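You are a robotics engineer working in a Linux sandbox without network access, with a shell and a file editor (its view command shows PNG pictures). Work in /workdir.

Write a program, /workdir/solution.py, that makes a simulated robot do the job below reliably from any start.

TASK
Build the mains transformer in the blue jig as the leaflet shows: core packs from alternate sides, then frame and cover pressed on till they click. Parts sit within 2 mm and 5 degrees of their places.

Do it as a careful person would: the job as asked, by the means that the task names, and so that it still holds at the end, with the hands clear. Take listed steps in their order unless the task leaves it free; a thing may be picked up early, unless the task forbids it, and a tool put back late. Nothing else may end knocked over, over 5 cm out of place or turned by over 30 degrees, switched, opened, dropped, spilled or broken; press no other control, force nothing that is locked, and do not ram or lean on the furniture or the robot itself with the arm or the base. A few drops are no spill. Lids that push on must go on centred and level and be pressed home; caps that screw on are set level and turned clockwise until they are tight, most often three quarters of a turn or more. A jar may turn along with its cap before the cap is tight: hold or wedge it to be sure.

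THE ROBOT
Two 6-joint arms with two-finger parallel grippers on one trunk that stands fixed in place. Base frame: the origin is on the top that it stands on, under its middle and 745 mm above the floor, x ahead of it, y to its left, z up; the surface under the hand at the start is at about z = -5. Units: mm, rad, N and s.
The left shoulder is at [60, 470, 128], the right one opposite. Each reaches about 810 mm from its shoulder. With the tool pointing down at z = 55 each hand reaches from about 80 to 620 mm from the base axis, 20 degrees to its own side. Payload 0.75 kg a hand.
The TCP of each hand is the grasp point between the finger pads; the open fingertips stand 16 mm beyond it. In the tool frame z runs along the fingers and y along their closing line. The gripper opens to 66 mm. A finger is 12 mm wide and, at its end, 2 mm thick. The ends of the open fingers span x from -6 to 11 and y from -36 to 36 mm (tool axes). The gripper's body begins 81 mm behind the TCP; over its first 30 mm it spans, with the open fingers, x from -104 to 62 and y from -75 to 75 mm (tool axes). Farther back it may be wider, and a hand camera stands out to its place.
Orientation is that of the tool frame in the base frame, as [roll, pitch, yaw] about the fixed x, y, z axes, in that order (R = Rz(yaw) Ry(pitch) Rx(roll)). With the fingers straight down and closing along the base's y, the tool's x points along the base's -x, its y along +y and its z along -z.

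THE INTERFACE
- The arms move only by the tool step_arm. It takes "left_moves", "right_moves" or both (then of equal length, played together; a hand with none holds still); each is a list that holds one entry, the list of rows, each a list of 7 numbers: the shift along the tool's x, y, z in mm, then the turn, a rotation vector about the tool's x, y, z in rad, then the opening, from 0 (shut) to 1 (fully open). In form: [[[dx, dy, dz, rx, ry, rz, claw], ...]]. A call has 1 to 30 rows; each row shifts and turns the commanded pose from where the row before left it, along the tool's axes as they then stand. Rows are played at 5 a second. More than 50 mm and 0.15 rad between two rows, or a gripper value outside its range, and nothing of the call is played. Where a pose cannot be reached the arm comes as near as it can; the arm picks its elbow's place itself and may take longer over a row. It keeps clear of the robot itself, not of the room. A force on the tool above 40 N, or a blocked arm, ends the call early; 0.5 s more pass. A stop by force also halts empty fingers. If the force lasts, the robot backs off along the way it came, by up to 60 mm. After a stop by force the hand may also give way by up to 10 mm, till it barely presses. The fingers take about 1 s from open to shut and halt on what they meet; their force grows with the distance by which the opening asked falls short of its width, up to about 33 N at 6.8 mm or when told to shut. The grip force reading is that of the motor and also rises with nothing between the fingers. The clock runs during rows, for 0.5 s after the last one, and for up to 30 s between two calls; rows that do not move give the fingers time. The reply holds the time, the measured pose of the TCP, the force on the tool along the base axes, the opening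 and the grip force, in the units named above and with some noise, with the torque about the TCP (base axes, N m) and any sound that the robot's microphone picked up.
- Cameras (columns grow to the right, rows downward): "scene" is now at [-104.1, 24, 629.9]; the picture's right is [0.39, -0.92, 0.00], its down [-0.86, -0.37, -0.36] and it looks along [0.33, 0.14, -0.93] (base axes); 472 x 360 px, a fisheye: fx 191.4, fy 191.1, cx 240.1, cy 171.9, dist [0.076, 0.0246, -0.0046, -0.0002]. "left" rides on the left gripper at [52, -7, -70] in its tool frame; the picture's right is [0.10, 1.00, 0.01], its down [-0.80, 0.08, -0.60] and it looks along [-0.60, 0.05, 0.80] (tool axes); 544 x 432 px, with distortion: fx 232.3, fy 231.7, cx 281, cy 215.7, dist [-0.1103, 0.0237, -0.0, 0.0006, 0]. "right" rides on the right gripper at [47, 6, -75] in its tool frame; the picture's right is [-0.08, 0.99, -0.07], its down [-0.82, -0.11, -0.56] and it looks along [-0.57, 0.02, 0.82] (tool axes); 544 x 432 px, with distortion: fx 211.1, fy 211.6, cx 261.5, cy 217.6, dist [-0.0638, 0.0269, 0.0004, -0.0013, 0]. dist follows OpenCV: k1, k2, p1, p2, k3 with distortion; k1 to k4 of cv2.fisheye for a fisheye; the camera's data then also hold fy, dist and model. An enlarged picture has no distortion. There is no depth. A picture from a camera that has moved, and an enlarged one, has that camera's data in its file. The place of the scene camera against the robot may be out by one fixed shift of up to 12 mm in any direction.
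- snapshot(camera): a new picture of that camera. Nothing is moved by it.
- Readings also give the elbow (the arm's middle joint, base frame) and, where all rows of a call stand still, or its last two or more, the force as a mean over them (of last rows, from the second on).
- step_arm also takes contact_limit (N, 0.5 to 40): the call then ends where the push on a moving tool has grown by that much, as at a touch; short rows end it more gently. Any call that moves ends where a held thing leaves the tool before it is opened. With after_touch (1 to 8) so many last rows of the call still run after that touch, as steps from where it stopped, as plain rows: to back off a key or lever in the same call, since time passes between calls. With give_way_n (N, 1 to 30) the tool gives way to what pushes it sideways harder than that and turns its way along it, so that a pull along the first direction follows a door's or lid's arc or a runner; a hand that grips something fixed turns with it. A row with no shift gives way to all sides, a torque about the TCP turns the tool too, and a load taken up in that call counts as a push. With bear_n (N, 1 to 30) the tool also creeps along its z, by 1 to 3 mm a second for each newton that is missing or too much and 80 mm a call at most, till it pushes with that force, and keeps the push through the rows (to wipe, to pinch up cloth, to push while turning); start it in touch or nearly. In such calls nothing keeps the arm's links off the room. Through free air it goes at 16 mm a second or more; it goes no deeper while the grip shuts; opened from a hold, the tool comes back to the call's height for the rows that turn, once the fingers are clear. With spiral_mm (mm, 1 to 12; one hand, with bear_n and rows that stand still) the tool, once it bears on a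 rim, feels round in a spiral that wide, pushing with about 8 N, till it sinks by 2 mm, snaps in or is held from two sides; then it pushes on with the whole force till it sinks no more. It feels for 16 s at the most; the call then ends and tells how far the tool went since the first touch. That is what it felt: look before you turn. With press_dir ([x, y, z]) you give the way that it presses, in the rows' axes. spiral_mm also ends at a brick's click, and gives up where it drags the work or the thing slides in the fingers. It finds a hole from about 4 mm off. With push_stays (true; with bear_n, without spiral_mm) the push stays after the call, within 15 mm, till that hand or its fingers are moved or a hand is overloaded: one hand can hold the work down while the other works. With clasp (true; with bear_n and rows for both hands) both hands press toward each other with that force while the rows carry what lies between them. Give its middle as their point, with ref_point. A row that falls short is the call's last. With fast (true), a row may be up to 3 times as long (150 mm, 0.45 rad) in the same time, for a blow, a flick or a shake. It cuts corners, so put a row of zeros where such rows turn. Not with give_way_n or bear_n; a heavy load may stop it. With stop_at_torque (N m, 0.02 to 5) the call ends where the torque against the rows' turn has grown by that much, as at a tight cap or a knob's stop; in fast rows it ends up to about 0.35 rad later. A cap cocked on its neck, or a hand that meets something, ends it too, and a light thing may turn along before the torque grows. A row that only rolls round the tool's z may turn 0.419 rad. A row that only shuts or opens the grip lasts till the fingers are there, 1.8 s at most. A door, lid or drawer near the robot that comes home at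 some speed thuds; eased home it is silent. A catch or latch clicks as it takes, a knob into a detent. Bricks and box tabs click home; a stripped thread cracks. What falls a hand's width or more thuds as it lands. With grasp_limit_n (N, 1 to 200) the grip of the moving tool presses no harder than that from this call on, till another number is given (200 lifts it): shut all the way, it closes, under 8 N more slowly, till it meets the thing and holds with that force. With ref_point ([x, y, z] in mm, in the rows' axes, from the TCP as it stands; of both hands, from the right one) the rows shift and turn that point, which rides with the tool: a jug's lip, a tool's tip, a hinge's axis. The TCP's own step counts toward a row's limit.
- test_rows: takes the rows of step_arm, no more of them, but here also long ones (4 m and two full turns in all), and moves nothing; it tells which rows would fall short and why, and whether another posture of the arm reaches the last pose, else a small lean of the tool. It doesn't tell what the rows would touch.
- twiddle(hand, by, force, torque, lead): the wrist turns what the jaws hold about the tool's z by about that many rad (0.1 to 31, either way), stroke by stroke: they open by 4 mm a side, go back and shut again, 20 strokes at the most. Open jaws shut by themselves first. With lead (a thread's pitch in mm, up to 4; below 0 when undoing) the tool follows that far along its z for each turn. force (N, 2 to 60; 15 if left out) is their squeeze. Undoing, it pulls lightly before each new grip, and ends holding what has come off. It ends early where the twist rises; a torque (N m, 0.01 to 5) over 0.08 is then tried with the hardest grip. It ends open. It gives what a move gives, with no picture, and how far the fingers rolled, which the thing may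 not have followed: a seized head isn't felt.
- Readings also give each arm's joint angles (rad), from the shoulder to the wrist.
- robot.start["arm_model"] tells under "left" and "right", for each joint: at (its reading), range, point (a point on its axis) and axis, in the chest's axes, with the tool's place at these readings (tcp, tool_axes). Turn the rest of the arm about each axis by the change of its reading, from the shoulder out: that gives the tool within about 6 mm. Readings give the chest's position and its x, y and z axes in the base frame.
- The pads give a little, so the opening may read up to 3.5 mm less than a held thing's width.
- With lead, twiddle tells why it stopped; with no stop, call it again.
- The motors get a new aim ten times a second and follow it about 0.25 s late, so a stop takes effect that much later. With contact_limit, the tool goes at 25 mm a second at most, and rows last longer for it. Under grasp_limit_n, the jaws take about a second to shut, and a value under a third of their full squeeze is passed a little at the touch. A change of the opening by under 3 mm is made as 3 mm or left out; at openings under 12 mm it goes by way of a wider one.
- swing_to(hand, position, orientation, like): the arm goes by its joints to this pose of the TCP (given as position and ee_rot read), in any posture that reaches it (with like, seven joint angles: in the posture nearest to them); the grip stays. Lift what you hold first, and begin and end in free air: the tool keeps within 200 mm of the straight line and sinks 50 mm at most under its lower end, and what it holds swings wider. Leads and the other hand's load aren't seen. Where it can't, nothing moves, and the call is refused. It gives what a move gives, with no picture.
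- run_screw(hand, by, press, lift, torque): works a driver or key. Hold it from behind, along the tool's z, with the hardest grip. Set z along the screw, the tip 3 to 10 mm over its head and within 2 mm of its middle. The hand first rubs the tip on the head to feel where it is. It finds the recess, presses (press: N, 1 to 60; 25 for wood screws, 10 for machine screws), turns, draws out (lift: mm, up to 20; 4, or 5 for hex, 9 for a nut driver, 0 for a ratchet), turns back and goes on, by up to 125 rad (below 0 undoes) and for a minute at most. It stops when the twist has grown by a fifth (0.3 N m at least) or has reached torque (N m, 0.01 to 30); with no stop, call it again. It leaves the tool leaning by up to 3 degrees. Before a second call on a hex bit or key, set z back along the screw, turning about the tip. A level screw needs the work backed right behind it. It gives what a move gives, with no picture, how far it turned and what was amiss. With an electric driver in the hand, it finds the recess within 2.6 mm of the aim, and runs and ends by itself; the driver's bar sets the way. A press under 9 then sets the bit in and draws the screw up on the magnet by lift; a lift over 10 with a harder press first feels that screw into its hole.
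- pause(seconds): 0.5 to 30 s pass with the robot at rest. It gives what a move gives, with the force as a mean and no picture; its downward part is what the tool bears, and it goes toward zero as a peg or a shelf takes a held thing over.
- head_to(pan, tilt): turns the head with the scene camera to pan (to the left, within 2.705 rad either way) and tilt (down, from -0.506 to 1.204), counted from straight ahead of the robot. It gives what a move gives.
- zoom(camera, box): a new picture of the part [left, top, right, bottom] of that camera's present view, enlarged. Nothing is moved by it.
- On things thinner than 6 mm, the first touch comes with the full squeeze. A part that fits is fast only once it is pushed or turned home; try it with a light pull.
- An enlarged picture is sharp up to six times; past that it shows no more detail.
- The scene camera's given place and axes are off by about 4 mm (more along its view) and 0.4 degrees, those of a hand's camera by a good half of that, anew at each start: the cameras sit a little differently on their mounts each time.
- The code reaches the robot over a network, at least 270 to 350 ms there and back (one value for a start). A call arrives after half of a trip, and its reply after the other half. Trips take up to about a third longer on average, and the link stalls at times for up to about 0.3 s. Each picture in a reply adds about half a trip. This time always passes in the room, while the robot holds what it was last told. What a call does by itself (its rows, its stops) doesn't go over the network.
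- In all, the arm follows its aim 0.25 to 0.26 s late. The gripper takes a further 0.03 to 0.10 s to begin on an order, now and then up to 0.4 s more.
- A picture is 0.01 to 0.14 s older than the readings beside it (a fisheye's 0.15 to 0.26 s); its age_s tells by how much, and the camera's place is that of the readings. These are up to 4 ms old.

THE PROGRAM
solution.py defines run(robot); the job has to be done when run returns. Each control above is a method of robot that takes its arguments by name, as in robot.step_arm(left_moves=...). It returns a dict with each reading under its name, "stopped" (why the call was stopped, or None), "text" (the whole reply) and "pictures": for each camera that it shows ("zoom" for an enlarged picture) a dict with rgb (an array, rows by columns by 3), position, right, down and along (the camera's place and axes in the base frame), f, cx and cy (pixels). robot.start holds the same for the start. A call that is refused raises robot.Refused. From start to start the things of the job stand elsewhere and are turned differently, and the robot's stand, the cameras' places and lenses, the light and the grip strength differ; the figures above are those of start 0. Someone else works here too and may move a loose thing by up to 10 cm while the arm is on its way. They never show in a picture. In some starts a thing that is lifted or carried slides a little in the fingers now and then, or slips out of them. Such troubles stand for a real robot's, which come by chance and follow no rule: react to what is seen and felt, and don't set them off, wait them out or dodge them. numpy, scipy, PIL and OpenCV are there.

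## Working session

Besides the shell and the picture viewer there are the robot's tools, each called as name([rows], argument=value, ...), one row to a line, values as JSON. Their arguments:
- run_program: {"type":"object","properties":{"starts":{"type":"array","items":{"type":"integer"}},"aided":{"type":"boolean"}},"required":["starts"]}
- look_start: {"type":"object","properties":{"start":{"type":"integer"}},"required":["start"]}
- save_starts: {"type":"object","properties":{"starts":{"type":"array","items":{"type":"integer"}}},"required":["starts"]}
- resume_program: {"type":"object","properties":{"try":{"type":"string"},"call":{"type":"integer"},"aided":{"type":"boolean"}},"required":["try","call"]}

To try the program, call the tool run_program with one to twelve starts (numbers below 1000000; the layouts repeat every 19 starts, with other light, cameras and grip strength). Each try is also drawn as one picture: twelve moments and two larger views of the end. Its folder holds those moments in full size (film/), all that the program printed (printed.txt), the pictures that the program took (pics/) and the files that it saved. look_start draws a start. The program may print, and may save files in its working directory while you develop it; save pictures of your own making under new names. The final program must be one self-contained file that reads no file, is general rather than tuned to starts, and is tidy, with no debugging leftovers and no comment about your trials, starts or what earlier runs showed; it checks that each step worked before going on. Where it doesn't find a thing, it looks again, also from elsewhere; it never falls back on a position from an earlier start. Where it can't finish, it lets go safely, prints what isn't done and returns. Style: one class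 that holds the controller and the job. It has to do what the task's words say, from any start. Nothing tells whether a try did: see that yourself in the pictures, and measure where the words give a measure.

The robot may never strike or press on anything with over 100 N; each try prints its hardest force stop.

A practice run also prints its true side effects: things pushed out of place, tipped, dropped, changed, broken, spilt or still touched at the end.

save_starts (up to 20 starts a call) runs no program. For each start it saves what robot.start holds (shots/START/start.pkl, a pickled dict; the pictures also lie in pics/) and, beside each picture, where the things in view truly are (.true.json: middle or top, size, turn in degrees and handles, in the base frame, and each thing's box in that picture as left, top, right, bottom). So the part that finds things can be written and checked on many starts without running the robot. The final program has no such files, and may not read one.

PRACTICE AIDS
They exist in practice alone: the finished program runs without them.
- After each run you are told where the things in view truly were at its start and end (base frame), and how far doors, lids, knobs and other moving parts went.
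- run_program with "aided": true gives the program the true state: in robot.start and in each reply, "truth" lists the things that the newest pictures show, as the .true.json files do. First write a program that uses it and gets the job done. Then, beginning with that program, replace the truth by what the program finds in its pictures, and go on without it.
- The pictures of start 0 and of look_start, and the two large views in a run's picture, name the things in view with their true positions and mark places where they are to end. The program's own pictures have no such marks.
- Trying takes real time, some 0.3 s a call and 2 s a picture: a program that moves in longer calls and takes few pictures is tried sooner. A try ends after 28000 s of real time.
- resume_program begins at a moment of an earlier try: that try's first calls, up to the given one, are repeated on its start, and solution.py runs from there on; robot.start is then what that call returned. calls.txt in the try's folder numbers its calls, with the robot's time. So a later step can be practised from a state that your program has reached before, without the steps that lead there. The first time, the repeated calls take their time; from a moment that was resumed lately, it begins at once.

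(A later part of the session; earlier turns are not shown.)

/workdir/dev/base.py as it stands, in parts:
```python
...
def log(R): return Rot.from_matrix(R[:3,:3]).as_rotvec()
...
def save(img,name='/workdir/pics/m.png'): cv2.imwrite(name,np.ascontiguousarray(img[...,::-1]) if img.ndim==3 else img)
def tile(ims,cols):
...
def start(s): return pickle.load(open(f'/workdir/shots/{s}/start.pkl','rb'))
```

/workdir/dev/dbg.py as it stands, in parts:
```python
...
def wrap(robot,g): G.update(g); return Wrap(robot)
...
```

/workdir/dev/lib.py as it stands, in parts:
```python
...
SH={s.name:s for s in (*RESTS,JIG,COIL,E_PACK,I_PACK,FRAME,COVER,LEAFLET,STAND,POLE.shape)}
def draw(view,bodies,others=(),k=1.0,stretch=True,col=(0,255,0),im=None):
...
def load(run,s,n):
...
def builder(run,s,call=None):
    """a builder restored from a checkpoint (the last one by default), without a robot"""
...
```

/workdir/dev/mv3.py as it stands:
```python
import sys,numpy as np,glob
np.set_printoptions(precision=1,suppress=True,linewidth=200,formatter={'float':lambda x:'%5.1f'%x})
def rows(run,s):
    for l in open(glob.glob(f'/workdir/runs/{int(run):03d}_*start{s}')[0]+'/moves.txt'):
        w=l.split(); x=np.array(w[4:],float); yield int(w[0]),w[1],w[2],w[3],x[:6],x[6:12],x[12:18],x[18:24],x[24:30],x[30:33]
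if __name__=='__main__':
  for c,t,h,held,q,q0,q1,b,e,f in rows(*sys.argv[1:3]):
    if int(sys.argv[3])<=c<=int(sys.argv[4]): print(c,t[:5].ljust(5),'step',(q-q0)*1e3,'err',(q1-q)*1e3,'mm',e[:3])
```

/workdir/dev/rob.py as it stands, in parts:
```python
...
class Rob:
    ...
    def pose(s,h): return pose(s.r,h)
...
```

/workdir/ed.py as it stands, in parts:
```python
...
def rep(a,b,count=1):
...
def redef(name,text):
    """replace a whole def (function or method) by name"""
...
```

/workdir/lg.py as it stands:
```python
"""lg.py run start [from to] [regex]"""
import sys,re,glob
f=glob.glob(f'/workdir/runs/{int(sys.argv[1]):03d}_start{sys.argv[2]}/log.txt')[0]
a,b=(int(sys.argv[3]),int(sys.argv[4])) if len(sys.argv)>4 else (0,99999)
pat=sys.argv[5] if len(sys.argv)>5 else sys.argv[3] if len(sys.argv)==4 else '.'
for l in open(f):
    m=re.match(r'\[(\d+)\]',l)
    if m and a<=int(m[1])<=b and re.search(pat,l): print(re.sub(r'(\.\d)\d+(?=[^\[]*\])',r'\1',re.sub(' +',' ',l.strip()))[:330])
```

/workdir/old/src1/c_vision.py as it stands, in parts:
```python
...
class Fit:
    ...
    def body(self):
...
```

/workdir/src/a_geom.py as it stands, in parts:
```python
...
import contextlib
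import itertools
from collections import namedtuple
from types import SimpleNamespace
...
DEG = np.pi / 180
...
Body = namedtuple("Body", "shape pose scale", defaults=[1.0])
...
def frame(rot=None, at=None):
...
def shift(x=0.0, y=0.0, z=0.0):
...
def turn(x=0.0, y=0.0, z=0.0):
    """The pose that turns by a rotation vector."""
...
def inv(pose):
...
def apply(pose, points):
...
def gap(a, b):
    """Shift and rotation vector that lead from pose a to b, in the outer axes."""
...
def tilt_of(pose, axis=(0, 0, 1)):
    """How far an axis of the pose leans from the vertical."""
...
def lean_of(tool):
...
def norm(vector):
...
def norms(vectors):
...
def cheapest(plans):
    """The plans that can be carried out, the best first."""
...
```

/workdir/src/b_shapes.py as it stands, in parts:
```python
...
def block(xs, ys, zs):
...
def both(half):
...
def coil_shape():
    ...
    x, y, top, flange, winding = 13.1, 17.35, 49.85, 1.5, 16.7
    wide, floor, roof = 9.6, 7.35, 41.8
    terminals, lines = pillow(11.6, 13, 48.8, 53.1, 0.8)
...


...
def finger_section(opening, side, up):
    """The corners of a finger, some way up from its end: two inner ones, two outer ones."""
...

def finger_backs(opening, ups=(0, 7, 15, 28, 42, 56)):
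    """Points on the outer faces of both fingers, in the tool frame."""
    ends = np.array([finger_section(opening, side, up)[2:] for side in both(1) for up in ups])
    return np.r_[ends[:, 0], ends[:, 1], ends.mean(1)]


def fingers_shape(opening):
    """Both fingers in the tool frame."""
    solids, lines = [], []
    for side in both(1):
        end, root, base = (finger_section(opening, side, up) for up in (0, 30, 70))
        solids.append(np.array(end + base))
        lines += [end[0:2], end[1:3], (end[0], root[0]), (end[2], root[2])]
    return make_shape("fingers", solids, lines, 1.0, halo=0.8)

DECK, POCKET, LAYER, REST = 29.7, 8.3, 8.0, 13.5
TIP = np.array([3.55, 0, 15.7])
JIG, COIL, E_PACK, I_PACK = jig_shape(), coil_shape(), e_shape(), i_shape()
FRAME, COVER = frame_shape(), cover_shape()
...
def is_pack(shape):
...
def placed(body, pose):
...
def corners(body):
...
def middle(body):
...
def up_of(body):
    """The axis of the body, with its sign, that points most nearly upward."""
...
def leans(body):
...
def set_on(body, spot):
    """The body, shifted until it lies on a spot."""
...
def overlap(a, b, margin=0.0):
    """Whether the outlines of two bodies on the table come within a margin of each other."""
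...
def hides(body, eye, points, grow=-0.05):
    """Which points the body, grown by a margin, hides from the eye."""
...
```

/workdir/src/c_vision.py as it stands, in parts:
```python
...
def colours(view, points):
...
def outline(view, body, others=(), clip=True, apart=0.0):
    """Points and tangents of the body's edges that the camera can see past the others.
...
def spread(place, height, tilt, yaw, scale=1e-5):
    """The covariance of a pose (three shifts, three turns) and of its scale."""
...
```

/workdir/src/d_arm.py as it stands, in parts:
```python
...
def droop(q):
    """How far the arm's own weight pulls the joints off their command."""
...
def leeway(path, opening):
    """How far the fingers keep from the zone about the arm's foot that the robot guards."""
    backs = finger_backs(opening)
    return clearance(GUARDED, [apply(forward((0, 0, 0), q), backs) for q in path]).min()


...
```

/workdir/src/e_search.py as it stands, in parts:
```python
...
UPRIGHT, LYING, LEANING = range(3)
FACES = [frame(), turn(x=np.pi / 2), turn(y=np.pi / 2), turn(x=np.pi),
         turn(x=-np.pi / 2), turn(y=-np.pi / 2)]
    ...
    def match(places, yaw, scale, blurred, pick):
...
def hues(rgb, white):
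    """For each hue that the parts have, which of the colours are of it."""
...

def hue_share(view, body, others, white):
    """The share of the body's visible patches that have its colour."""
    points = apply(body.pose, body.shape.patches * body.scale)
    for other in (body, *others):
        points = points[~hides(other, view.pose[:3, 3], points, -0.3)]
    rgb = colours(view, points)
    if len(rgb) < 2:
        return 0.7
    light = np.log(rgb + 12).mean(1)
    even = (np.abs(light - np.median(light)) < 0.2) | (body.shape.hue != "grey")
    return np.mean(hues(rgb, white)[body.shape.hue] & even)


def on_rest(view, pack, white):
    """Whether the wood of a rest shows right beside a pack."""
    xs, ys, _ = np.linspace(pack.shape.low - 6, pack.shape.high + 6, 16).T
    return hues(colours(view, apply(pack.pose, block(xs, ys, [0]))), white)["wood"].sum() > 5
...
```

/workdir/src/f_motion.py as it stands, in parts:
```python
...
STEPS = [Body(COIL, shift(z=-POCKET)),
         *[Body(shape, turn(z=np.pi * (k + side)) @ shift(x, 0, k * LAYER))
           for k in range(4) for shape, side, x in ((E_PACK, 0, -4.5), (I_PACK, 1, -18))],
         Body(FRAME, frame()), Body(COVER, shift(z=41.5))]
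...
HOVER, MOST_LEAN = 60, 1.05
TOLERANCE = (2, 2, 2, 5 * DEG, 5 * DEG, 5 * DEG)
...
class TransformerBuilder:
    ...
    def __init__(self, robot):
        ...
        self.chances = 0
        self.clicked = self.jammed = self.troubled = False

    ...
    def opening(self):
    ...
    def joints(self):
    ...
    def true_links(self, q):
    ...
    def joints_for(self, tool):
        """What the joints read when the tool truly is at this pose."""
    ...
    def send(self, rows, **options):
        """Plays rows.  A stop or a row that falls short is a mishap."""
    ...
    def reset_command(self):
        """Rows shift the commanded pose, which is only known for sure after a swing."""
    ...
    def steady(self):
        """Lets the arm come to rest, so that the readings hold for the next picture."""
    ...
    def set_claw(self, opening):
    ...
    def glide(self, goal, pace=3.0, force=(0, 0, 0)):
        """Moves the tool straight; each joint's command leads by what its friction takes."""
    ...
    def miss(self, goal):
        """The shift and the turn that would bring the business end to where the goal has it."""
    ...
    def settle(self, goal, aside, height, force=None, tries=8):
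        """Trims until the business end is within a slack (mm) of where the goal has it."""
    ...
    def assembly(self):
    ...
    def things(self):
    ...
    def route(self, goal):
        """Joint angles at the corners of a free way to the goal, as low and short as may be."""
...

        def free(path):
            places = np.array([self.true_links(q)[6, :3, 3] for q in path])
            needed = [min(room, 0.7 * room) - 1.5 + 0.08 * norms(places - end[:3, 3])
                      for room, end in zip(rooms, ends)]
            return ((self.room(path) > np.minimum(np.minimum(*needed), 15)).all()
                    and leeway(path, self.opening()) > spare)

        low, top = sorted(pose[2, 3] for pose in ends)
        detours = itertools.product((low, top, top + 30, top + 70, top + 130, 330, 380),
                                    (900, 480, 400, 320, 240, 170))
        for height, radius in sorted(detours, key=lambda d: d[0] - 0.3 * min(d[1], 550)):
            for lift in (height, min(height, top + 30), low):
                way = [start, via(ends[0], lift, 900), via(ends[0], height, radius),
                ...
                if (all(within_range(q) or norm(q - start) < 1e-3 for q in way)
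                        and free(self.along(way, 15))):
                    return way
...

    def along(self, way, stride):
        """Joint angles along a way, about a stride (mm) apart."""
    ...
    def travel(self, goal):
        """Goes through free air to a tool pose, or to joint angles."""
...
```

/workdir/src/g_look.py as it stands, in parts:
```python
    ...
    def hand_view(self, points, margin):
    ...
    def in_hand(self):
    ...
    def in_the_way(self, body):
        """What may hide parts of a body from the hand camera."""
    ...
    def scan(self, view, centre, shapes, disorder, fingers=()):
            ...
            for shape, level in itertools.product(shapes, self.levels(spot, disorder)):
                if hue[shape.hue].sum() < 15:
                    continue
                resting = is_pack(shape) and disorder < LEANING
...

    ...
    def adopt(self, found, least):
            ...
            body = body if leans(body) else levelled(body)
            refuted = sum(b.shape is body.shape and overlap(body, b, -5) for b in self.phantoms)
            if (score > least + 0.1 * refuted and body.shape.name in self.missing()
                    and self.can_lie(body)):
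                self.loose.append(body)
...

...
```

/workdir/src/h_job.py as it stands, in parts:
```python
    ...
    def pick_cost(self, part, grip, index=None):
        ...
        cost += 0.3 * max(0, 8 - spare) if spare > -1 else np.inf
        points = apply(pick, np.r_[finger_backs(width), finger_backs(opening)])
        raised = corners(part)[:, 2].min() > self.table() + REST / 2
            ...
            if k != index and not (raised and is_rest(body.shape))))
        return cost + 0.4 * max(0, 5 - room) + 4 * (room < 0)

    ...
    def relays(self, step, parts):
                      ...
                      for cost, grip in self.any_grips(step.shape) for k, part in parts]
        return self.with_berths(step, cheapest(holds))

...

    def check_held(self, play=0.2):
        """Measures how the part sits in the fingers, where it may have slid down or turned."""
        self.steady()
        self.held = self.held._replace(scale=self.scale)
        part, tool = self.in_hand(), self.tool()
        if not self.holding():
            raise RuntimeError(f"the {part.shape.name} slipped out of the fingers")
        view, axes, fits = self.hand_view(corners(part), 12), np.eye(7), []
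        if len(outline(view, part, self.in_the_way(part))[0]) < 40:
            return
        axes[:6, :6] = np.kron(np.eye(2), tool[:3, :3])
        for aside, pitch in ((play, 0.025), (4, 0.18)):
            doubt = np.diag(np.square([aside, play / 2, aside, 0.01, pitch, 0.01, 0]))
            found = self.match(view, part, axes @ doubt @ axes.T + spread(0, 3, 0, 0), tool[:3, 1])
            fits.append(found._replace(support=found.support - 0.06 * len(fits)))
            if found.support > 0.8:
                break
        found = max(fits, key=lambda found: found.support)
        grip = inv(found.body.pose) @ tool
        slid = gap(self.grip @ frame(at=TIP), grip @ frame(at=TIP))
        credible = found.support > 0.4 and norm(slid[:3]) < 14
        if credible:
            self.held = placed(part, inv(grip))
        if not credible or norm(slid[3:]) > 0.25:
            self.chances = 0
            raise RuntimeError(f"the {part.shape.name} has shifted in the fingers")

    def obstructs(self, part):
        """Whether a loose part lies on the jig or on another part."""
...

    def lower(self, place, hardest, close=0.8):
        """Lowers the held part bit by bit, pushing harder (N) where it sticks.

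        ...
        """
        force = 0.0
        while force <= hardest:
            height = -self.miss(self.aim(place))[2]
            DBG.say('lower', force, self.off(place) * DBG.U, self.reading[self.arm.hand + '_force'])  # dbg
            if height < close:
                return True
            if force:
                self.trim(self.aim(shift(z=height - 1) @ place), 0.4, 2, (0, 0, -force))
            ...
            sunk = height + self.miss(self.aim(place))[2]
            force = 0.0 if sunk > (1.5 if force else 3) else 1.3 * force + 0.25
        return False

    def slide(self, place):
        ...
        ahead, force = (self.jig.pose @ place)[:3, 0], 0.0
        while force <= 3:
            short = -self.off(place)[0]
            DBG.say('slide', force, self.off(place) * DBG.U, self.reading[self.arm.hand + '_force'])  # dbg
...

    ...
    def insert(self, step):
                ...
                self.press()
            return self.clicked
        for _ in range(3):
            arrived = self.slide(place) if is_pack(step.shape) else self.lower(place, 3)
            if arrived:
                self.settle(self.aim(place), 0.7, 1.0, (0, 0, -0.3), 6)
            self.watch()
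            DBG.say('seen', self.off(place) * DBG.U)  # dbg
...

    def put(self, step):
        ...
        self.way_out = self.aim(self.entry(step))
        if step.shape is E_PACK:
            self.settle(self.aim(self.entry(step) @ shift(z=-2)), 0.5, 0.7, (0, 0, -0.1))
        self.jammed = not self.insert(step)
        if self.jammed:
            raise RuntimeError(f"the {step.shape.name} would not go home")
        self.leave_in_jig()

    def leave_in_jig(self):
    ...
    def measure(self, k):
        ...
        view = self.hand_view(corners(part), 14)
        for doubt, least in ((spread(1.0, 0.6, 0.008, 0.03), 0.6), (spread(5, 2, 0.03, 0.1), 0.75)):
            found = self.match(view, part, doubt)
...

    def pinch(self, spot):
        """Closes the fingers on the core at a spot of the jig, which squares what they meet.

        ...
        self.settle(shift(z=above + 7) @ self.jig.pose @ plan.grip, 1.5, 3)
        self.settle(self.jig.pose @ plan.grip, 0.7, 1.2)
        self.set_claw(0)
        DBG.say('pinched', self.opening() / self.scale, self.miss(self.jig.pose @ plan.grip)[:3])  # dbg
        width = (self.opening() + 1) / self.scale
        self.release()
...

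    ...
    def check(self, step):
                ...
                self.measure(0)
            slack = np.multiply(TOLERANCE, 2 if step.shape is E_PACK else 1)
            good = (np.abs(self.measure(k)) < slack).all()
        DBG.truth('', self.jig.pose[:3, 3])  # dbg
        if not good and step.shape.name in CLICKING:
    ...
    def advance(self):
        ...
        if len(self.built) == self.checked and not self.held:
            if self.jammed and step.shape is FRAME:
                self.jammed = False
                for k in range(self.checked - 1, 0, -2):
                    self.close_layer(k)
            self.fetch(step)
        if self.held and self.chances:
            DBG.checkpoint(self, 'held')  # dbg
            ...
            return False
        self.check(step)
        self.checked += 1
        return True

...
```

```bash
cd /workdir && cat > dev/mv5.py <<'EOF'
import sys; sys.path.insert(0,'/workdir/dev')
from mv3 import *
D=np.load('/tmp/D.npy')
for lo,hi in ((.4,1.0),(1.4,2.2)):
    X=D[(D[:,4]>lo)&(D[:,4]<=hi)]; fr=(np.abs(X[:,8:14])>1e-6)*1.
    A=np.c_[fr,X[:,8:14]/10,np.ones(len(X))]; print(lo,hi,len(X))
    for j in range(6):
        c=np.linalg.lstsq(A,X[:,14+j],rcond=None)[0]; print(j,c[:6],c[6:12],c[12:],'sd %.1f -> %.1f'%(X[:,14+j].std(),(X[:,14+j]-A@c).std()))
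    print(np.corrcoef(X[:,14:20].T)*10)
EOF
python dev/mv5.py; cat dev/x2.py | head -40; head -30 dev/x3.py
```

```text
0.4 1.0 329
0 [  0.5   0.0   0.0  -0.0  -0.1   0.1] [ -6.5   0.0  -0.0   0.3  -0.0   0.1] [  0.0] sd 1.0 -> 0.6
1 [  0.4  -0.7  -0.8   0.2  -0.1  -0.1] [ -2.6  -5.2  -0.2   0.2   1.4   0.3] [  0.5] sd 3.2 -> 2.5
2 [ -0.7   3.0   2.3  -0.6  -0.6  -0.3] [ 10.3   1.0  -3.5  -1.3  -3.2  -1.7] [ -1.4] sd 6.5 -> 5.7
3 [  0.7  -0.2  -0.2  -0.2  -0.2   0.1] [ -1.4  -0.1   0.2  -1.4   0.3  -1.2] [  0.5] sd 2.3 -> 2.2
4 [  0.8  -2.2  -1.7   0.1  -0.1   0.7] [ -5.9  -1.4  -0.2   1.6   0.0   0.9] [  1.7] sd 5.2 -> 5.0
5 [  0.8   0.2  -0.0  -0.0  -0.2  -0.1] [ -1.8   0.4  -0.2  -1.0  -0.5  -1.9] [  0.0] sd 2.1 -> 2.0
[[ 10.0   0.3  -1.3  -0.2   1.2   2.2]
 [  0.3  10.0  -5.6   0.1   3.2  -1.3]
 [ -1.3  -5.6  10.0   0.2  -6.5   0.6]
 [ -0.2   0.1   0.2  10.0   0.4  -4.1]
 [  1.2   3.2  -6.5   0.4  10.0  -0.7]
 [  2.2  -1.3   0.6  -4.1  -0.7  10.0]]
1.4 2.2 1196
0 [  0.4   0.2  -0.0  -0.1  -0.1  -0.0] [ -5.3  -0.0   0.1  -0.2   0.0   0.4] [  0.0] sd 1.2 -> 0.9
1 [  0.3   0.2  -0.2   0.1   0.0   0.3] [ -0.0  -8.0  -0.8   0.4   0.4  -0.1] [ -0.3] sd 3.7 -> 1.5
2 [  0.1  -0.0   0.1   0.1   0.0  -0.0] [  0.3  -0.7  -6.1   0.1  -0.5   0.3] [ -0.0] sd 2.3 -> 1.6
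3 [ -0.2  -0.4  -0.1   0.0   0.0   0.0] [ -3.4   0.6   0.8  -3.0  -0.2  -0.3] [  0.2] sd 2.6 -> 2.3
4 [ -0.3  -0.3   0.5  -0.4   0.1   0.2] [  0.1   1.4   1.3  -0.8  -1.0  -1.0] [  0.4] sd 3.3 -> 3.1
5 [  0.2  -0.1  -0.4  -0.1  -0.2   0.1] [  1.8  -0.0  -0.4   0.5  -0.2  -1.0] [  0.4] sd 2.5 -> 2.5
[[ 10.0  -0.5  -0.7   0.6   0.1   1.3]
 [ -0.5  10.0   0.1  -1.2  -1.3   0.2]
 [ -0.7   0.1  10.0  -0.9  -3.7   0.4]
 [  0.6  -1.2  -0.9  10.0   0.3  -5.5]
 [  0.1  -1.3  -3.7   0.3  10.0   0.6]
 [  1.3   0.2   0.4  -5.5   0.6  10.0]]
def run(robot):
    import pickle
    robot=DBG.wrap(robot,globals()); b=TransformerBuilder(robot); out=[]; rng=np.random.default_rng(int(abs(b.reading['left_force'][0])*100+b.reading['right_position'][0]))
    for b.arm in b.arms:
        q = b.joints(); b.play(b.along([q, np.r_[q[0], PARKED[1:5], q[5]], PARKED], 27)); b.reset_command()
    slack=np.array([.45,.45,.8,.014,.014,.01])
    def choose(goal):
        q=b.joints(); rates=jacobian(b.arm.shoulder,q,apply(b.read(),TIP))/slack[:,None]; miss=b.miss(goal)/slack
        st=lambda f:np.linalg.lstsq(rates*f,miss,rcond=None)[0]
        f=min(np.array(list(itertools.product((0,1),repeat=6)))[1:],key=lambda f:norm(np.c_[rates@st(f)-miss,.4*rates*SCATTER*f]))
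        return q,f,st(f),inverse(b.arm.shoulder,b.arm.command)+droop(q)-b.arm.bias
    def A(goal): b.trim(goal,slack)
    def B(goal):
        q,f,s,c=choose(goal); e=q+s+drag(q)*np.clip(s/.001,-1,1); b.play([c+(e-c)*k for k in(.5,.75,.9,1)])
    def C(goal):
        q,f,s,c=choose(goal); sg=np.sign(s)*f; e=np.where(f,np.where((c-q)*sg>.4*drag(q),c+.7*s,q+.7*s+.6*sg*drag(q)),c); b.play([c+(e-c)*k for k in(.5,.75,.9,1)])
    def D(goal):
        b.play([b.joints_for(shift(z=k)@goal) for k in (4,7,7)]); b.glide(goal,2.0)
    def E(goal):
        q,f,s,c=choose(goal); sg=np.sign(s)*f; e=np.where(f,np.where((c-q)*sg>.4*drag(q),c+.7*s,q+.7*s+.6*sg*drag(q)),q+.6*(c-q)); e[3:]=(c+.6*s)[3:]
        b.play([c+(e-c)*min(1,.4+k*.15)+np.array([0,0,0,6,5,8])*1e-3*f*(1-k/6)*(-1)**k for k in range(7)])
    for b.arm in b.arms:
        sg=np.sign(b.arm.shoulder[1])
        for r,z,a,yaw,p in ((300,100,.2,0,0),(420,100,.6,2,0),(500,100,.6,-1,0)):
            T=flat(*b.arm.shoulder[:2],z,-sg*a)@shift(r)@turn(y=p)@turn(z=yaw)@DOWN
            for m in (A,B,C,D,E):
                b.arm.bias*=0; goal=shift(*rng.normal(0,4,2),0)@T
                b.play(b.along([b.joints(),b.joints_for(shift(z=20)@T)],27)); b.glide(goal); e=[b.miss(goal)]
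                for k in range(6): m(goal); e.append(b.miss(goal))
                out.append((m.__name__,np.array(e)))
        b.play(b.along([b.joints(),PARKED],27))
    pickle.dump(out,open('out.pkl','wb'))
def run(robot):
    robot=DBG.wrap(robot,globals()); b=TransformerBuilder(robot); DBG.restore(b)
    b.overview(0.0)
    b.rise(40); w=b.arm
    for b.arm in b.arms: b.reset_command()
    b.arm=w
    def look(tag):
        for yaw in (0,np.pi,np.pi/2):
            T=b.jig.pose@flat(0,0,75,yaw)@DOWN@shift(18,0,0)@frame(at=-TIP)
            if not b.can_be_at(T): continue
            b.travel(T); b.watch(); v=b.hand_view(np.concatenate([corners(x) for x in b.assembly()]),8)
            for k in (0,7,8): DBG.say(tag,k,b.measure(k,v)*DBG.U)
        DBG.truth('', b.jig.pose[:3, 3])
    T=[T for T in (b.jig.pose@flat(0,0,3,y)@DOWN@frame(at=-TIP) for y in (np.pi/2,-np.pi/2)) if b.can_be_at(T,-6)][0]
    b.set_claw(66); b.travel(shift(z=55)@T); b.watch(); b.settle(shift(z=36)@T,1,2); b.glide(T); b.settle(T,.5,1)
    b.set_claw(0); DBG.say('squeezed',b.opening(),b.miss(T)*DBG.U); b.watch(); b.set_claw(66); b.rise(55)
    look('after')
    DBG.checkpoint(b,'squared')
    for step in STEPS[9:]:
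        b.fetch(step); DBG.checkpoint(b,'held'); b.put(step); DBG.checkpoint(b,'put')
    b.park()
```

```bash
cd /workdir && python - <<'EOF'
from ed import *
redef('check_held','''
    def check_held(self, play=0.2):
        """Measures how the part sits in the fingers, where it may have slid down or turned."""
        self.steady()
        self.held = self.held._replace(scale=self.scale)
        part, tool = self.in_hand(), self.tool()
        if not self.holding():
            raise RuntimeError(f"the {part.shape.name} slipped out of the fingers")
        view, others = self.hand_view(corners(part), 12), self.in_the_way(part)
        shown, whole = (len(outline(view, part, hiding)[0]) for hiding in (others, others[:1]))
        covered, axes, fits = shown < max(0.7 * whole, 40), np.eye(7), []
        axes[:6, :6] = np.kron(np.eye(2), tool[:3, :3])
        for aside, pitch in ((play, 0.025), (4, 0.18)):
            doubt = np.diag(np.square([aside, play / 2, aside, 0.01, pitch, 0.01, 0]))
            found = self.match(view, part, axes @ doubt @ axes.T + spread(0, 3, 0, 0), tool[:3, 1])
            fits.append(found._replace(support=found.support - 0.06 * len(fits)))
            if covered or found.support > 0.8:
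                break
        found = max(fits, key=lambda found: found.support)
        grip = inv(found.body.pose) @ tool
        slid = gap(self.grip @ frame(at=TIP), grip @ frame(at=TIP))
        credible = found.support > (0.7 if covered else 0.5) and norm(slid[:3]) < 14
        if credible:
            self.held = placed(part, inv(grip))
        if not covered and (not credible or norm(slid[3:]) > 0.25):
            self.chances = 0
            raise RuntimeError(f"the {part.shape.name} has shifted in the fingers")
''')
rep('''            force = 0.0 if sunk > (1.5 if force else 3) else 1.3 * force + 0.25
        return False
''','''            if sunk > (2 if force else 3):
                force = 0.0
            elif sunk < 0.5 or not force:
                force = 1.3 * force + 0.25
        return False

    def thread(self, step):
        """Eases the held E pack into the coil, by too little to tip it; tells whether it is in."""
        for _ in range(5):
            if not self.sits(0):
                break
            before, within = (self.site(step) @ shift(-x * self.scale, 0, 0.5) for x in (29, 22.5))
            self.settle(self.aim(before), 0.5, 0.7, (0, 0, -0.1))
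            self.glide(self.aim(within), 2.0)
            self.settle(self.aim(within), 1.5, 1.0, (0, 0, -0.3), 3)
            self.watch()
            standing = self.sits(0)
            leg = apply(self.in_hand().pose, np.multiply((18, 0, LAYER / 2), self.scale))
            reached = COIL.high[0] * self.scale - abs(apply(inv(self.assembly()[0].pose), leg)[0])
            DBG.say('thread', standing, reached, self.off(within) * DBG.U)  # dbg
            if standing and reached > 1.3:
                return True
            self.glide(self.way_out)
            self.watch()
        return False
''')
rep('''        force = 0.0
        while force <= hardest:
            height = -self.miss(self.aim(place))[2]
''','''        force = 0.0
        for _ in range(60):
            height = -self.miss(self.aim(place))[2]
''')
rep('''            if height < close:
                return True
''','''            if height < close or force > hardest:
                break
''')
rep('''                force = 1.3 * force + 0.25
        return False
''','''                force = 1.3 * force + 0.25
        return height < close
''')
rep('''        while force <= 3:
''','''        while force <= 3 and self.off(place)[2] < 5:
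''')
rep('''            return self.clicked
        for _ in range(3):
            arrived = self.slide(place) if is_pack(step.shape) else self.lower(place, 3)
''','''            return self.clicked
        if step.shape is E_PACK and not self.thread(step):
            return False
        for _ in range(3):
            arrived = self.slide(place) if is_pack(step.shape) else self.lower(place, 6)
''')
rep('''        if step.shape is E_PACK:
            self.settle(self.aim(self.entry(step) @ shift(z=-2)), 0.5, 0.7, (0, 0, -0.1))
''','')
rep('close=0.8','close=1.0')
rep('''        for doubt, least in ((spread(1.0, 0.6, 0.008, 0.03), 0.6), (spread(5, 2, 0.03, 0.1), 0.75)):''',
'''        for doubt, least in ((spread(1, 0.6, 0.008, 0.03), 0.6), (spread(5, 2, 0.03, 0.1), 0.75)):''')
rep('''    def pinch(self, spot):''','''    def sits(self, k, leniency=1):
        return (np.abs(self.measure(k)) < np.multiply(TOLERANCE, leniency)).all()

    def review(self):
        """Makes sure that the coil still stands in its pocket."""
        poses = self.viewpoints(self.jig.pose[:3, 3], (130,), 20)
        for q in sorted(poses, key=lambda q: norm(q - self.joints()))[:13:6]:
            self.travel(q)
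            self.watch()
            if self.sits(0, 1.5):
                return
        if poses:
            raise LookupError("the coil no longer stands in its pocket")

    def pinch(self, spot):''')
rep('''            slack = np.multiply(TOLERANCE, 2 if step.shape is E_PACK else 1)
            good = (np.abs(self.measure(k)) < slack).all()
''','''            good = self.sits(k, 2 if step.shape is E_PACK else 1)
''')
rep('''        def free(path):
            places = np.array([self.true_links(q)[6, :3, 3] for q in path])
            needed = [min(room, 0.7 * room) - 1.5 + 0.08 * norms(places - end[:3, 3])
                      for room, end in zip(rooms, ends)]
''','''        def free(path, caution):
            places = np.array([self.true_links(q)[6, :3, 3] for q in path])
            needed = [min(room, 0.7 * room) - 1.5 + norms((places - end[:3, 3]) * caution)
                      for room, end in zip(rooms, ends)]
''')
rep('''        detours = itertools.product((low, top, top + 30, top + 70, top + 130, 330, 380),
                                    (900, 480, 400, 320, 240, 170))
        for height, radius in sorted(detours, key=lambda d: d[0] - 0.3 * min(d[1], 550)):
''','''        detours = sorted(itertools.product((low, top, top + 30, top + 70, top + 130, 330, 380),
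                                           (900, 480, 400, 320, 240, 170)),
                         key=lambda detour: detour[0] - 0.3 * min(detour[1], 550))
        for aside, (height, radius) in itertools.product((0.5, 0.08), detours):
''')
rep('and free(self.along(way, 15))):','and free(self.along(way, 15), (aside, aside, 0.08))):')
EOF
python lg.py 36 2 60 330 'V|plan|MISHAP|found|berth|TXT|closed' | cut -c1-170 | grep -v "match jig" | head -90
```

```text
[60] V19 scan 0.605
[61] V20 scan 0.158
[64] V21 scan 0.805
[67] V22 scan 0.555
[68] V23 scan 0.518
[68] found cover 0.990 [306.2 25.0 5.2] 55.457 [ 0. -0. 1.]
[68] found E pack 0.820 [ -84.6 -141.6 15.5] -31.745 [0. 0. 1.]
[68] found frame 0.805 [118.8 312.8 15.5] 50.614 [-0. -0. 1.]
[68] found coil 0.737 [ 17.3 343.3 24.2] 36.050 [-0. 0. 1.]
[68] found E pack 0.723 [-114.8 -215.3 15.5] 63.120 [-0. 0. 1.]
[68] found E pack 0.716 [ 5.7 -174.3 15.5] 63.520 [0. 0. 1.]
[68] found E pack 0.703 [ -16.6 -266.2 15.5] 58.299 [-0. -0. 1.]
[68] found I pack 0.960 [408.6 156.6 15.5] 55.681 [-0. -0. 1.]
[68] found I pack 0.947 [346.7 85.8 15.5] 144.244 [ 0. -0. 1.]
[68] found I pack 0.943 [350.7 193.8 15.5] 144.461 [ 0. -0. 1.]
[68] found I pack 0.616 [306.7 122.6 15.5] 88.631 [-0. -0. 1.]
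[71] V24 scan 0.769
[71] found E pack 0.769 [ -81.6 -137.8 15.5] -32.008 [ 0. -0. 1.]
[71] found E pack 0.752 [ -14.2 -261.3 15.5] 58.894 [-0. -0. 1.]
[71] found E pack 0.733 [-110.5 -210.3 15.5] 64.551 [ 0. -0. 1.]
[71] found E pack 0.730 [ 6.8 -171.4 15.5] 65.157 [-0. -0. 1.]
[71] V25 scan 0.732
[71] found long rest 0.732 [ -52.8 -192.7 4.7] 64.270 [ 0. -0. 1.]
[75] V26 scan 0.936
[75] found I pack 0.936 [304.4 121.1 15.5] 87.949 [-0. -0. 1.]
[75] found I pack 0.870 [346.6 192.6 15.5] 144.337 [-0. 0. 1.]
[75] found I pack 0.869 [343.5 85.6 15.5] 144.748 [ 0. -0. 1.]
[75] found I pack 0.754 [403.9 156.2 15.5] 55.983 [-0. -0. 1.]
[75] V27 scan 0.587
[78] V28 scan 0.534
[80] plan 4.050 left [ 17.3 343.3 -1.8] [0. 0.8 0.4] 17 [ 75. 105. -1.8]
[84] V29 match coil 0.936 [ 1.4 -5.7 1.6 0.1 -0.0 0.4 ]
[88] V30 match coil 0.919 [ 0.3 0.5 -0.4 0.1 -0.1 -0. ]
[94] closed 25.300 25.885 32.800 [-0.6 -0.2 0.9]
[97] V31 match coil 0.940 [-0.3 0.3 0.0 0.1 0.2 0.4]
[97] berth 2.618 [ 75. 105. 24.2] [0. 0. 1.]
[98] TXT step_arm ['stopped in row 8 (left hand): the held thing left the tool; the commanded pose is now the measured one']
[98] MISHAP stopped in row 8 (left hand): the held thing left the tool; the commanded pose is now the measured one
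[104] V32 scan 0.564
[108] V33 scan 0.150
[111] V34 scan 0.594
[114] V35 scan 0
[118] V36 scan 0
[119] V37 scan 0
[122] V38 scan 0
[125] V39 scan 0
[126] V40 scan 0
[129] V41 scan 0
[130] V42 scan 0
[133] V43 scan 0.211
[134] V44 scan 0
[137] V45 scan 0
[140] V46 scan 0
[141] V47 scan 0
[144] V48 scan 0.691
[144] found coil 0.691 [ 82.2 254.8 11.5] -142.862 [-1. -0. 0.]
[144] plan 4.774 left [103.0 270.6 11.5] [-0.5 0. -0.8] 12 [ 75. 105. -1.8]
[148] V49 match coil 0.705 [-0.8 0.7 1.6 -0.1 0.9 -0.4]
[148] V50 match frame 0.811 [ 2.1 -4.0 -1.3 0.2 -0.0 -0.0]
[148] V51 match coil 0.682 [ 0.0 -0.3 -0.0 -0.1 0.5 -0.1]
[148] V52 match coil 0.781 [ 0.2 -0.0 -0.5 0.3 -0.1 -0.1]
[148] plan 7.144 left [ 62.9 242.1 12.8] [ 0.7 -0. 0.7] 11 [ 75. 105. -1.8]
[152] V53 match coil 0.787 [-2.0 0.3 -0.5 0.4 0.1 -0.2]
[152] V54 match frame 0.891 [-2.5 0.3 1.9 0.0 0.2 0.5]
[152] V55 match coil 0.879 [-0.2 0.1 -0.1 0.0 -0.0 -0.1]
[152] V56 match coil 0.871 [-0.5 -0.2 -0.0 0.1 -0.0 -0.1]
[152] plan 6.966 left [ 61.2 242.3 12.4] [-0.7 0. -0.7] 11 [ 75. 105. -1.8]
[156] V57 match coil 0.823 [ 0.1 0.2 0.1 -0.0 -0.0 0.0]
[156] V58 match frame 0.871 [ 0.1 -0.2 -0.8 -0.4 -0.3 0.0]
[156] V59 match coil 0.819 [ 0.0 0.0 0.0 0. -0.0 0.0]
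[156] V60 match coil 0.680 [-0.0 -0.0 -0.1 -0.1 0.1 0.0]
[156] plan 6.498 left [ 61.3 242.6 12.5] [-0.6 0. -0.7] 11 [ 75. 105. -1.8]
[160] V61 match coil 0.793 [ 0.0 -0. 0.2 0.1 0.1 0.0]
[160] V62 match frame 0.928 [ 0.1 -0.0 0.1 -0.1 -0.1 0.0]
[160] V63 match coil 0.788 [-0.0 0.0 -0.0 0.0 0.0 -0. ]
[160] V64 match coil 0.713 [-0.2 -0.0 -0.4 -0.1 0.3 0.0]
[164] V65 match coil 0.533 [-1.8 -4.0 -0.2 -0.1 -0.5 0.7]
[168] V66 scan 0
[172] V67 scan 0.140
[175] V68 scan 0
[178] V69 scan 0
[182] V70 scan 0
[183] V71 scan 0
[186] V72 scan 0
[189] V73 scan 0
[190] V74 scan 0
[193] V75 scan 0
[194] V76 scan 0
[197] V77 scan 0.353
[198] V78 scan 0
```

```bash
cd /workdir && python - <<'EOF'
from ed import *
rep('''            if self.jammed and step.shape is FRAME:
                self.jammed = False
                for k in range(self.checked - 1, 0, -2):
                    self.close_layer(k)
            self.fetch(step)
''','''            if self.jammed and self.built:
                self.review()
                for k in range(self.checked - 1, 0, -2) if step.shape is FRAME else ():
                    self.close_layer(k)
            self.jammed = False
            self.fetch(step)
''')
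rep('''        self.jammed = not self.insert(step)
        if self.jammed:
            raise RuntimeError(f"the {step.shape.name} would not go home")
        self.leave_in_jig()
''','''        self.jammed = True
        if not self.insert(step):
            raise RuntimeError(f"the {step.shape.name} would not go home")
        self.leave_in_jig()
''')
rep('''        self.check(step)
        self.checked += 1
''','''        self.check(step)
        self.checked, self.jammed = self.checked + 1, False
''')
rep('''        self.settle(self.jig.pose @ plan.grip, 0.7, 1.2)
        self.set_claw(0)
''','''        self.settle(self.jig.pose @ plan.grip, 0.7, 1.2)
        if norm(self.miss(self.jig.pose @ plan.grip)[:3]) < 3.5:
            self.set_claw(0)
''')
EOF
sed -i 's/self\.jammed/self.unsure/g' src/*.py; python show.py 36 2 500 32 34 48 63 65 66
```

```text
(no output)
```

View /workdir/pics/m.png

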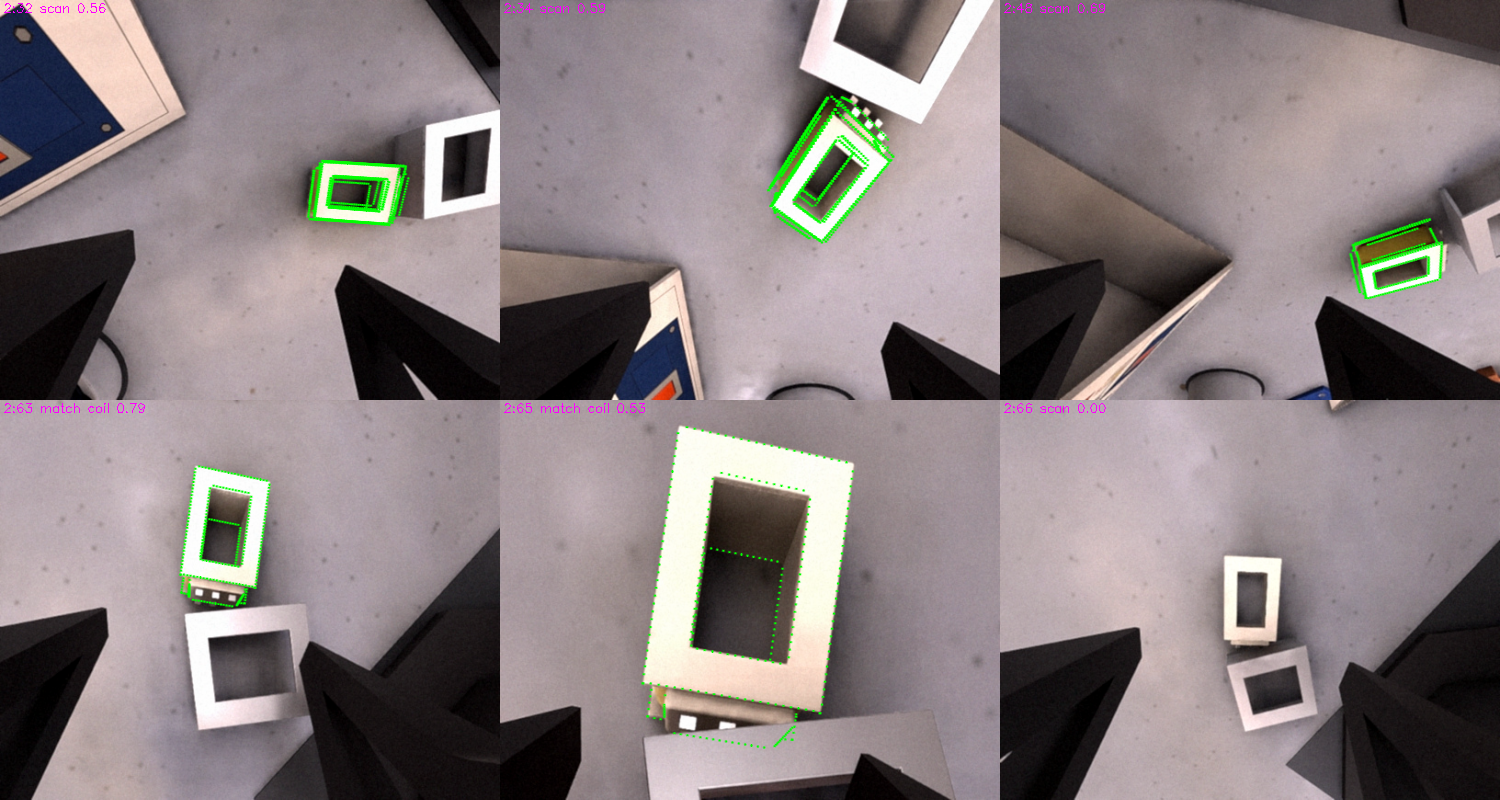

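```bash
cd /workdir && for f in runs/0*/log.txt; do grep -H "TXT.*left the tool" $f | while IFS= read -r l; do n=$(echo "$l" | sed 's/[^[]*\[\([0-9]*\)\].*/\1/'); p=$(awk -v n=$n -F'[][]' '$2<n && /closed|CHECKPOINT [cfEI]|settle|lower|slide/' $f | tail -1 | cut -c1-40); q=$(awk -v n=$n -F'[][]' '$2<n && /CHECKPOINT [cfEI]/' $f | tail -1 | cut -c1-28); echo "$f $n $(echo "$l" | grep -o 'row [0-9]*') | $p | $q"; done; done
```

```text
runs/029_start5/log.txt 71 row 7 | [68] closed 25.300 26.177 33.100 [ 0.16  | [60] CHECKPOINT coil robot t
runs/029_start6/log.txt 227 row 5 | [224] closed 57.000 58.056 29.800 [ 0.14 | [214] CHECKPOINT I pack robo
runs/031_start0/log.txt 295 row 5 | [292] closed 52.700 53.650 32.900 [ 0.36 | [282] CHECKPOINT I pack robo
runs/031_start5/log.txt 399 row 4 | [394] settle 4 [-0.18 -0.3   1.06 -0.16  | [370] CHECKPOINT E pack robo
runs/033_start33/log.txt 144 row 19 | [140] closed 54.600 55.283 33.400 [ 0.02 | [127] CHECKPOINT E pack robo
runs/033_start33/log.txt 239 row 7 | [238] closed 54.300 55.303 33.300 [0.37  | [224] CHECKPOINT I pack robo
runs/036_start13/log.txt 225 row 6 | [221] closed 53.100 53.781 29.900 [-0.64 | [207] CHECKPOINT E pack robo
runs/036_start2/log.txt 98 row 8 | [94] closed 25.300 25.885 32.800 [-0.66  | [80] CHECKPOINT coil robot t
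```

```bash
cd /workdir && python lg.py 36 2 198 420 'found|plan|MISHAP|match|TXT' | cut -c1-150 | head -20; python show.py 36 2 500 92 93; tail -5 runs/036_start2/printed.txt
```

```text
[239] found coil 0.669 [-254.2 376.7 29.1] -98.228 [-0.3 0.8 -0.4]
[239] plan 11.147 left [-232.0 383.1 41.3 ] [-0.6 0. 0.7] 11 [101.1 105. 11.0]
[242] TXT step_arm ["left hand out of reach, approached as far as the arm can: row 5 (row 5: the arm would meet the robot's body; short by 3.0 mm and 
[242] MISHAP a pose was out of reach
[244] plan 11.177 left [-232.0 383.1 41.3 ] [ 0.6 0. -0.7] 10 [101.1 105. 11.0]
[248] V93 match coil 0.463 [ 1.0 1.1 0.7 3.2 -0.9 0.3]
[324] found coil 0.815 [ 81.4 253.5 12.7] 37.476 [-1. -0. -0.]
[324] plan 6.254 left [ 60.6 237.6 12.7] [-0.5 0. -0.8] 12 [ 75. 105. -1.8]
[329] V118 match coil 0.790 [-1.7 0.4 -0.5 0.3 0.0 0.0]
[329] V119 match frame 0.909 [-5.3 -7.9 -0.3 -0.0 -0.0 2.1]
[329] V120 match coil 0.790 [-0.1 0.0 -0.1 0.1 0.0 0.0]
[329] V121 match coil 0.677 [-0.2 0.0 -0.4 -0.0 0.2 0.0]
[329] plan 7.665 left [ 59.1 237.9 12.3] [ 0.7 -0. 0.6] 12 [ 75. 105. -1.8]
[334] V122 match coil 0.823 [-0.8 -0.4 0.2 0.0 0.0 -0.1]
[334] V123 match frame 0.878 [-0.4 -0.0 1.0 0.4 0.5 -0.2]
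[334] V124 match coil 0.848 [ 0.4 0.4 -0.0 -0.0 0.0 -0.0]
[334] V125 match coil 0.892 [ 0.4 0.4 -0.0 -0.0 0.0 -0.0]
[334] plan 7.057 left [ 58.4 237.5 12.6] [ 0.6 -0. 0.7] 11 [ 75. 105. -1.8]
[338] V126 match coil 0.860 [ 0.4 0.2 -0.5 0.1 -0.1 -0.1]
[338] V127 match frame 0.883 [ 0.4 0.1 -0.3 0.1 -0.1 0.2]
Mishap in step 1: there is no free way for the arm.
Mishap in step 1: there is no free way for the arm.
Mishap in step 1: there is no free way for the arm.
Mishap in step 1: there is no free way for the arm.
Stopped, as too many tries have failed.  Not done: coil, E pack, I pack, E pack, I pack, E pack, I pack, E pack, I pack, frame, cover.
```

View /workdir/pics/m.png

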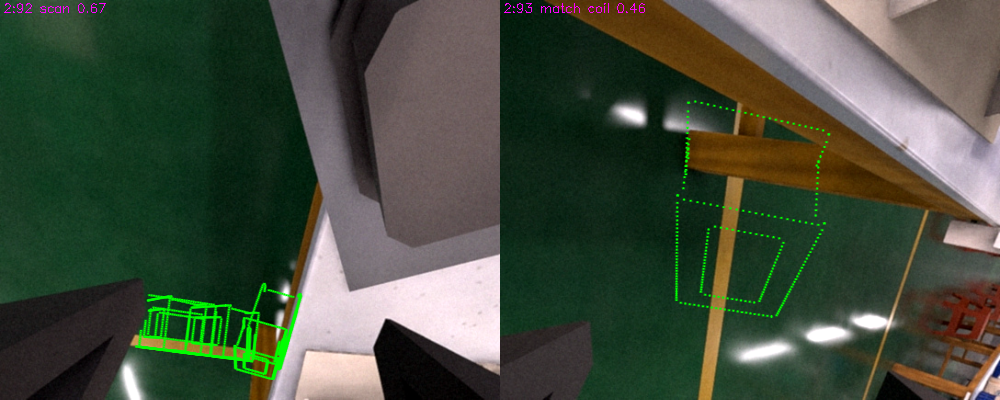

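```bash
cd /workdir && python - <<'EOF'
from ed import *
rep('9.6, 7.35, 41.8','9.6, 8.05, 41.8')
redef('finger_backs','''
def finger_backs(opening, ups=(0, 7, 15, 28, 42, 56)):
    """Points on the outer faces of both fingers, in the tool frame."""
    ends = np.array([finger_section(opening, side, up)[2:] for side in both(1) for up in ups])
    return np.r_[ends[:, 0], ends[:, 1], ends.mean(1)]


@functools.cache
def swept(width, opening):
    """Points that the fingers pass as they come along the tool's z and close on a width."""
    tips = np.concatenate([finger_section(opening, side, 0)[:2] for side in both(1)])
    return np.concatenate([finger_backs(width), finger_backs(opening, range(0, 60, 3)),
                           *(tips - (0, 0, up) for up in range(0, 60, 3))])
''')
rep('import itertools\n','import functools\nimport itertools\n')
rep('np.r_[finger_backs(width), finger_backs(opening)])','swept(round(width), round(opening)))')
rep('0.4 * max(0, 5 - room) + 4 * (room < 0)','0.4 * max(0, 5 - room) + 5 * (room < 0.7)')
redef('hue_share','''
def hue_share(view, body, others, white):
    """The share of the body's plainly visible patches that have its colour."""
    points, eye = apply(body.pose, body.shape.patches * body.scale), view.pose[:3, 3]
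    sway = both(0.1 * norm(middle(body) - eye))
    for aside in apply(view.pose, block(sway, sway, [0])):
        points = points[~hides(body, aside, points, -0.3)]
    for other in others:
        points = points[~hides(other, eye, points, -0.3)]
    rgb = colours(view, points)
    if len(rgb) < 2:
        return 0.85
    light = np.log(rgb + 12).mean(1)
    even = (np.abs(light - np.median(light)) < 0.2) | (body.shape.hue != "grey")
    return np.mean(hues(rgb, white)[body.shape.hue] & even)
''')
rep('''                if hue[shape.hue].sum() < 15:
''','''                if hue[shape.hue].sum() < 15 and (shape is not COIL or disorder == UPRIGHT):
''')
rep('''            refuted = sum(b.shape is body.shape and overlap(body, b, -5) for b in self.phantoms)
            if (score > least + 0.1 * refuted and body.shape.name in self.missing()
''','''            doubts = sum(b.shape is body.shape and overlap(body, b, -5) for b in self.phantoms)
            doubts += 2 * (leans(body) and not any(overlap(body, b, 8) for b in self.things()))
            if (score > least + 0.06 * doubts and body.shape.name in self.missing()
''')
redef('with_berths','''
    def berths(self, step, holds, face):
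        """Adds to ways of holding a part where to set it down on this face."""
        fitting = sorted((hold for hold in holds if lean_of(face @ hold.grip) < MOST_LEAN),
                         key=lambda hold: hold.cost + 2 * lean_of(face @ hold.grip) ** 2)[:12]
        plans = []
        for spot in self.clear_spots(fitting[0].part)[:16] if fitting else []:
            for yaw in np.arange(0, 360, 45) * DEG:
                berth = set_on(Body(step.shape, turn(z=yaw) @ face, self.scale), spot)
                ways = cheapest([
                    hold._replace(cost=hold.cost + self.pick_cost(berth, hold.grip))
                    for _ in self.each_arm() for hold in fitting if hold.arm is self.arm])
                onward = [4 * tilt_of(face)]
                if ways and face is FACES[0]:
                    onward = [plan.cost for plan in self.plans(step, [(None, berth)])]
                plans += [way._replace(cost=way.cost + more + 2, berth=berth)
                          for way, more in zip(ways, onward[:1])]
            if len(plans) > 8:
                break
        return plans

    def with_berths(self, step, holds):
        return cheapest(plan for face in FACES for plan in self.berths(step, holds, face))
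''')
EOF
cat > dev/x7.py <<'EOF'
def run(robot):
    """drop test: lets some parts fall in the carry, to try the recovery"""
    seed = int(abs(robot.start['pictures']['scene']['rgb'][:40].sum())) if robot.start['time'] < 1 else 0
    robot = DBG.wrap(robot, globals())
    rng = np.random.default_rng(seed)
    todo = {0, 9, 10, int(rng.choice([1, 3, 5, 7])), int(rng.choice([2, 4, 6, 8]))} if seed else set()
    class Dropper(TransformerBuilder):
        def travel(self, goal):
            if not (self.held and self.checked in todo):
                return super().travel(goal)
            todo.remove(self.checked)
            goal = self.joints_for(goal)
            rows, _ = self.rows([q + self.arm.bias - droop(q) for q in self.along(self.route(goal), 20) + [goal] * 4])
            cut = int(rng.integers(0, len(rows) - 3)) if rng.random() < 0.75 else len(rows) - 4
            for r in rows[cut:]: r[6] = min(1, (self.opening() + 4) / 66)
            DBG.say('DROP', self.held.shape.name, cut, len(rows))
            self.send(rows[:cut + 4] + [[0.0] * 7] * 2)
            self.reset_command(); self.arm.adrift = True
            raise RuntimeError('dropped on purpose')
    Dropper(robot).build()
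EOF
cat > dev/sc4.py <<'EOF'
"""sc4.py run start ckcall shape disorder views... : redo scans"""
import sys; sys.path.insert(0,'/workdir/dev')
from lib import *
run,s,ck,shape,dis=sys.argv[1:6]; ims=[]
for n in sys.argv[6:]:
    b=builder(run,s,int(ck)); b.held=None; d=load(run,s,int(n)); t=time.time()
    F=sorted(b.scan(d.view,d.doubt,[SH[shape]],int(dis),d.others),key=lambda x:-x[0])
    print(n,'%.0fs'%(time.time()-t),[('%.2f'%a,middle(x).round(),x.pose[2,:3].round(1),b.can_lie(x)) for a,x in F[:3]])
    ims.append(draw(d.view,[x for a,x in F[:1]],d.others,k=500/d.view.size[0]))
save(tile(ims,3))
EOF
python dev/sc4.py 36 2 98 coil 2 32 34 66 67 68; cat > /tmp/t.py <<'EOF'
import sys; sys.path.insert(0,'/workdir/dev')
from lib import *
b=builder(36,2,156); t=time.time()
for p in b.relays(STEPS[0],b.parts(COIL))[:4]: print(p.cost,p.arm.hand,p.grip[:3,2],up_of(p.berth),middle(p.berth))
print(time.time()-t)
EOF
python /tmp/t.py
```

```text
32 45s [('0.64', array([ 83., 259.,  13.]), array([-1. , -0.1, -0.2]), np.True_), ('0.60', array([ 86., 260.,  16.]), array([-1. ,  0. ,  0.3]), np.True_), ('0.60', array([ 82., 256.,  15.]), array([-1. , -0.1, -0.1]), np.True_)]
34 41s [('0.67', array([ 85., 260.,  17.]), array([-1. , -0. , -0.2]), np.True_), ('0.66', array([ 82., 256.,  12.]), array([-1. , -0. ,  0.1]), np.True_), ('0.55', array([ 88., 271.,  35.]), array([-0.2, -0.2, -1. ]), np.True_)]
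66 34s [('0.71', array([ 79., 255.,  13.]), array([-1. ,  0.1, -0. ]), np.True_), ('0.70', array([ 77., 251.,  14.]), array([-1. ,  0. ,  0.1]), np.True_), ('0.65', array([129., 298.,  24.]), array([-0.1,  0.2, -1. ]), False)]
67 53s [('0.72', array([ 78., 257.,  15.]), array([-1. ,  0. ,  0.1]), np.True_), ('0.72', array([ 79., 257.,  15.]), array([-1. ,  0. ,  0.1]), np.True_), ('0.72', array([ 78., 257.,  16.]), array([-1. ,  0. ,  0.1]), np.True_)]
68 41s [('0.51', array([-36., 207.,  29.]), array([-0.1,  0.6, -0.8]), np.True_), ('0.51', array([128., 293.,  41.]), array([-0. ,  0.4, -0.9]), np.True_), ('0.49', array([ 89., 250.,  28.]), array([-0.8,  0.6, -0.1]), np.True_)]
8.46585506593705 left [ 0.99 -0.    0.13] [-1.  0.  0.] [ 75.   105.    11.08]
8.46585506593705 left [ 0.99 -0.    0.13] [-1.  0.  0.] [ 75.   105.    11.08]
8.46585506593705 left [ 0.99 -0.    0.13] [-1.  0.  0.] [ 75.   105.    11.08]
8.46585506593705 left [ 0.99 -0.    0.13] [-1.  0.  0.] [ 75.   105.    11.08]
5.42874813079834
```

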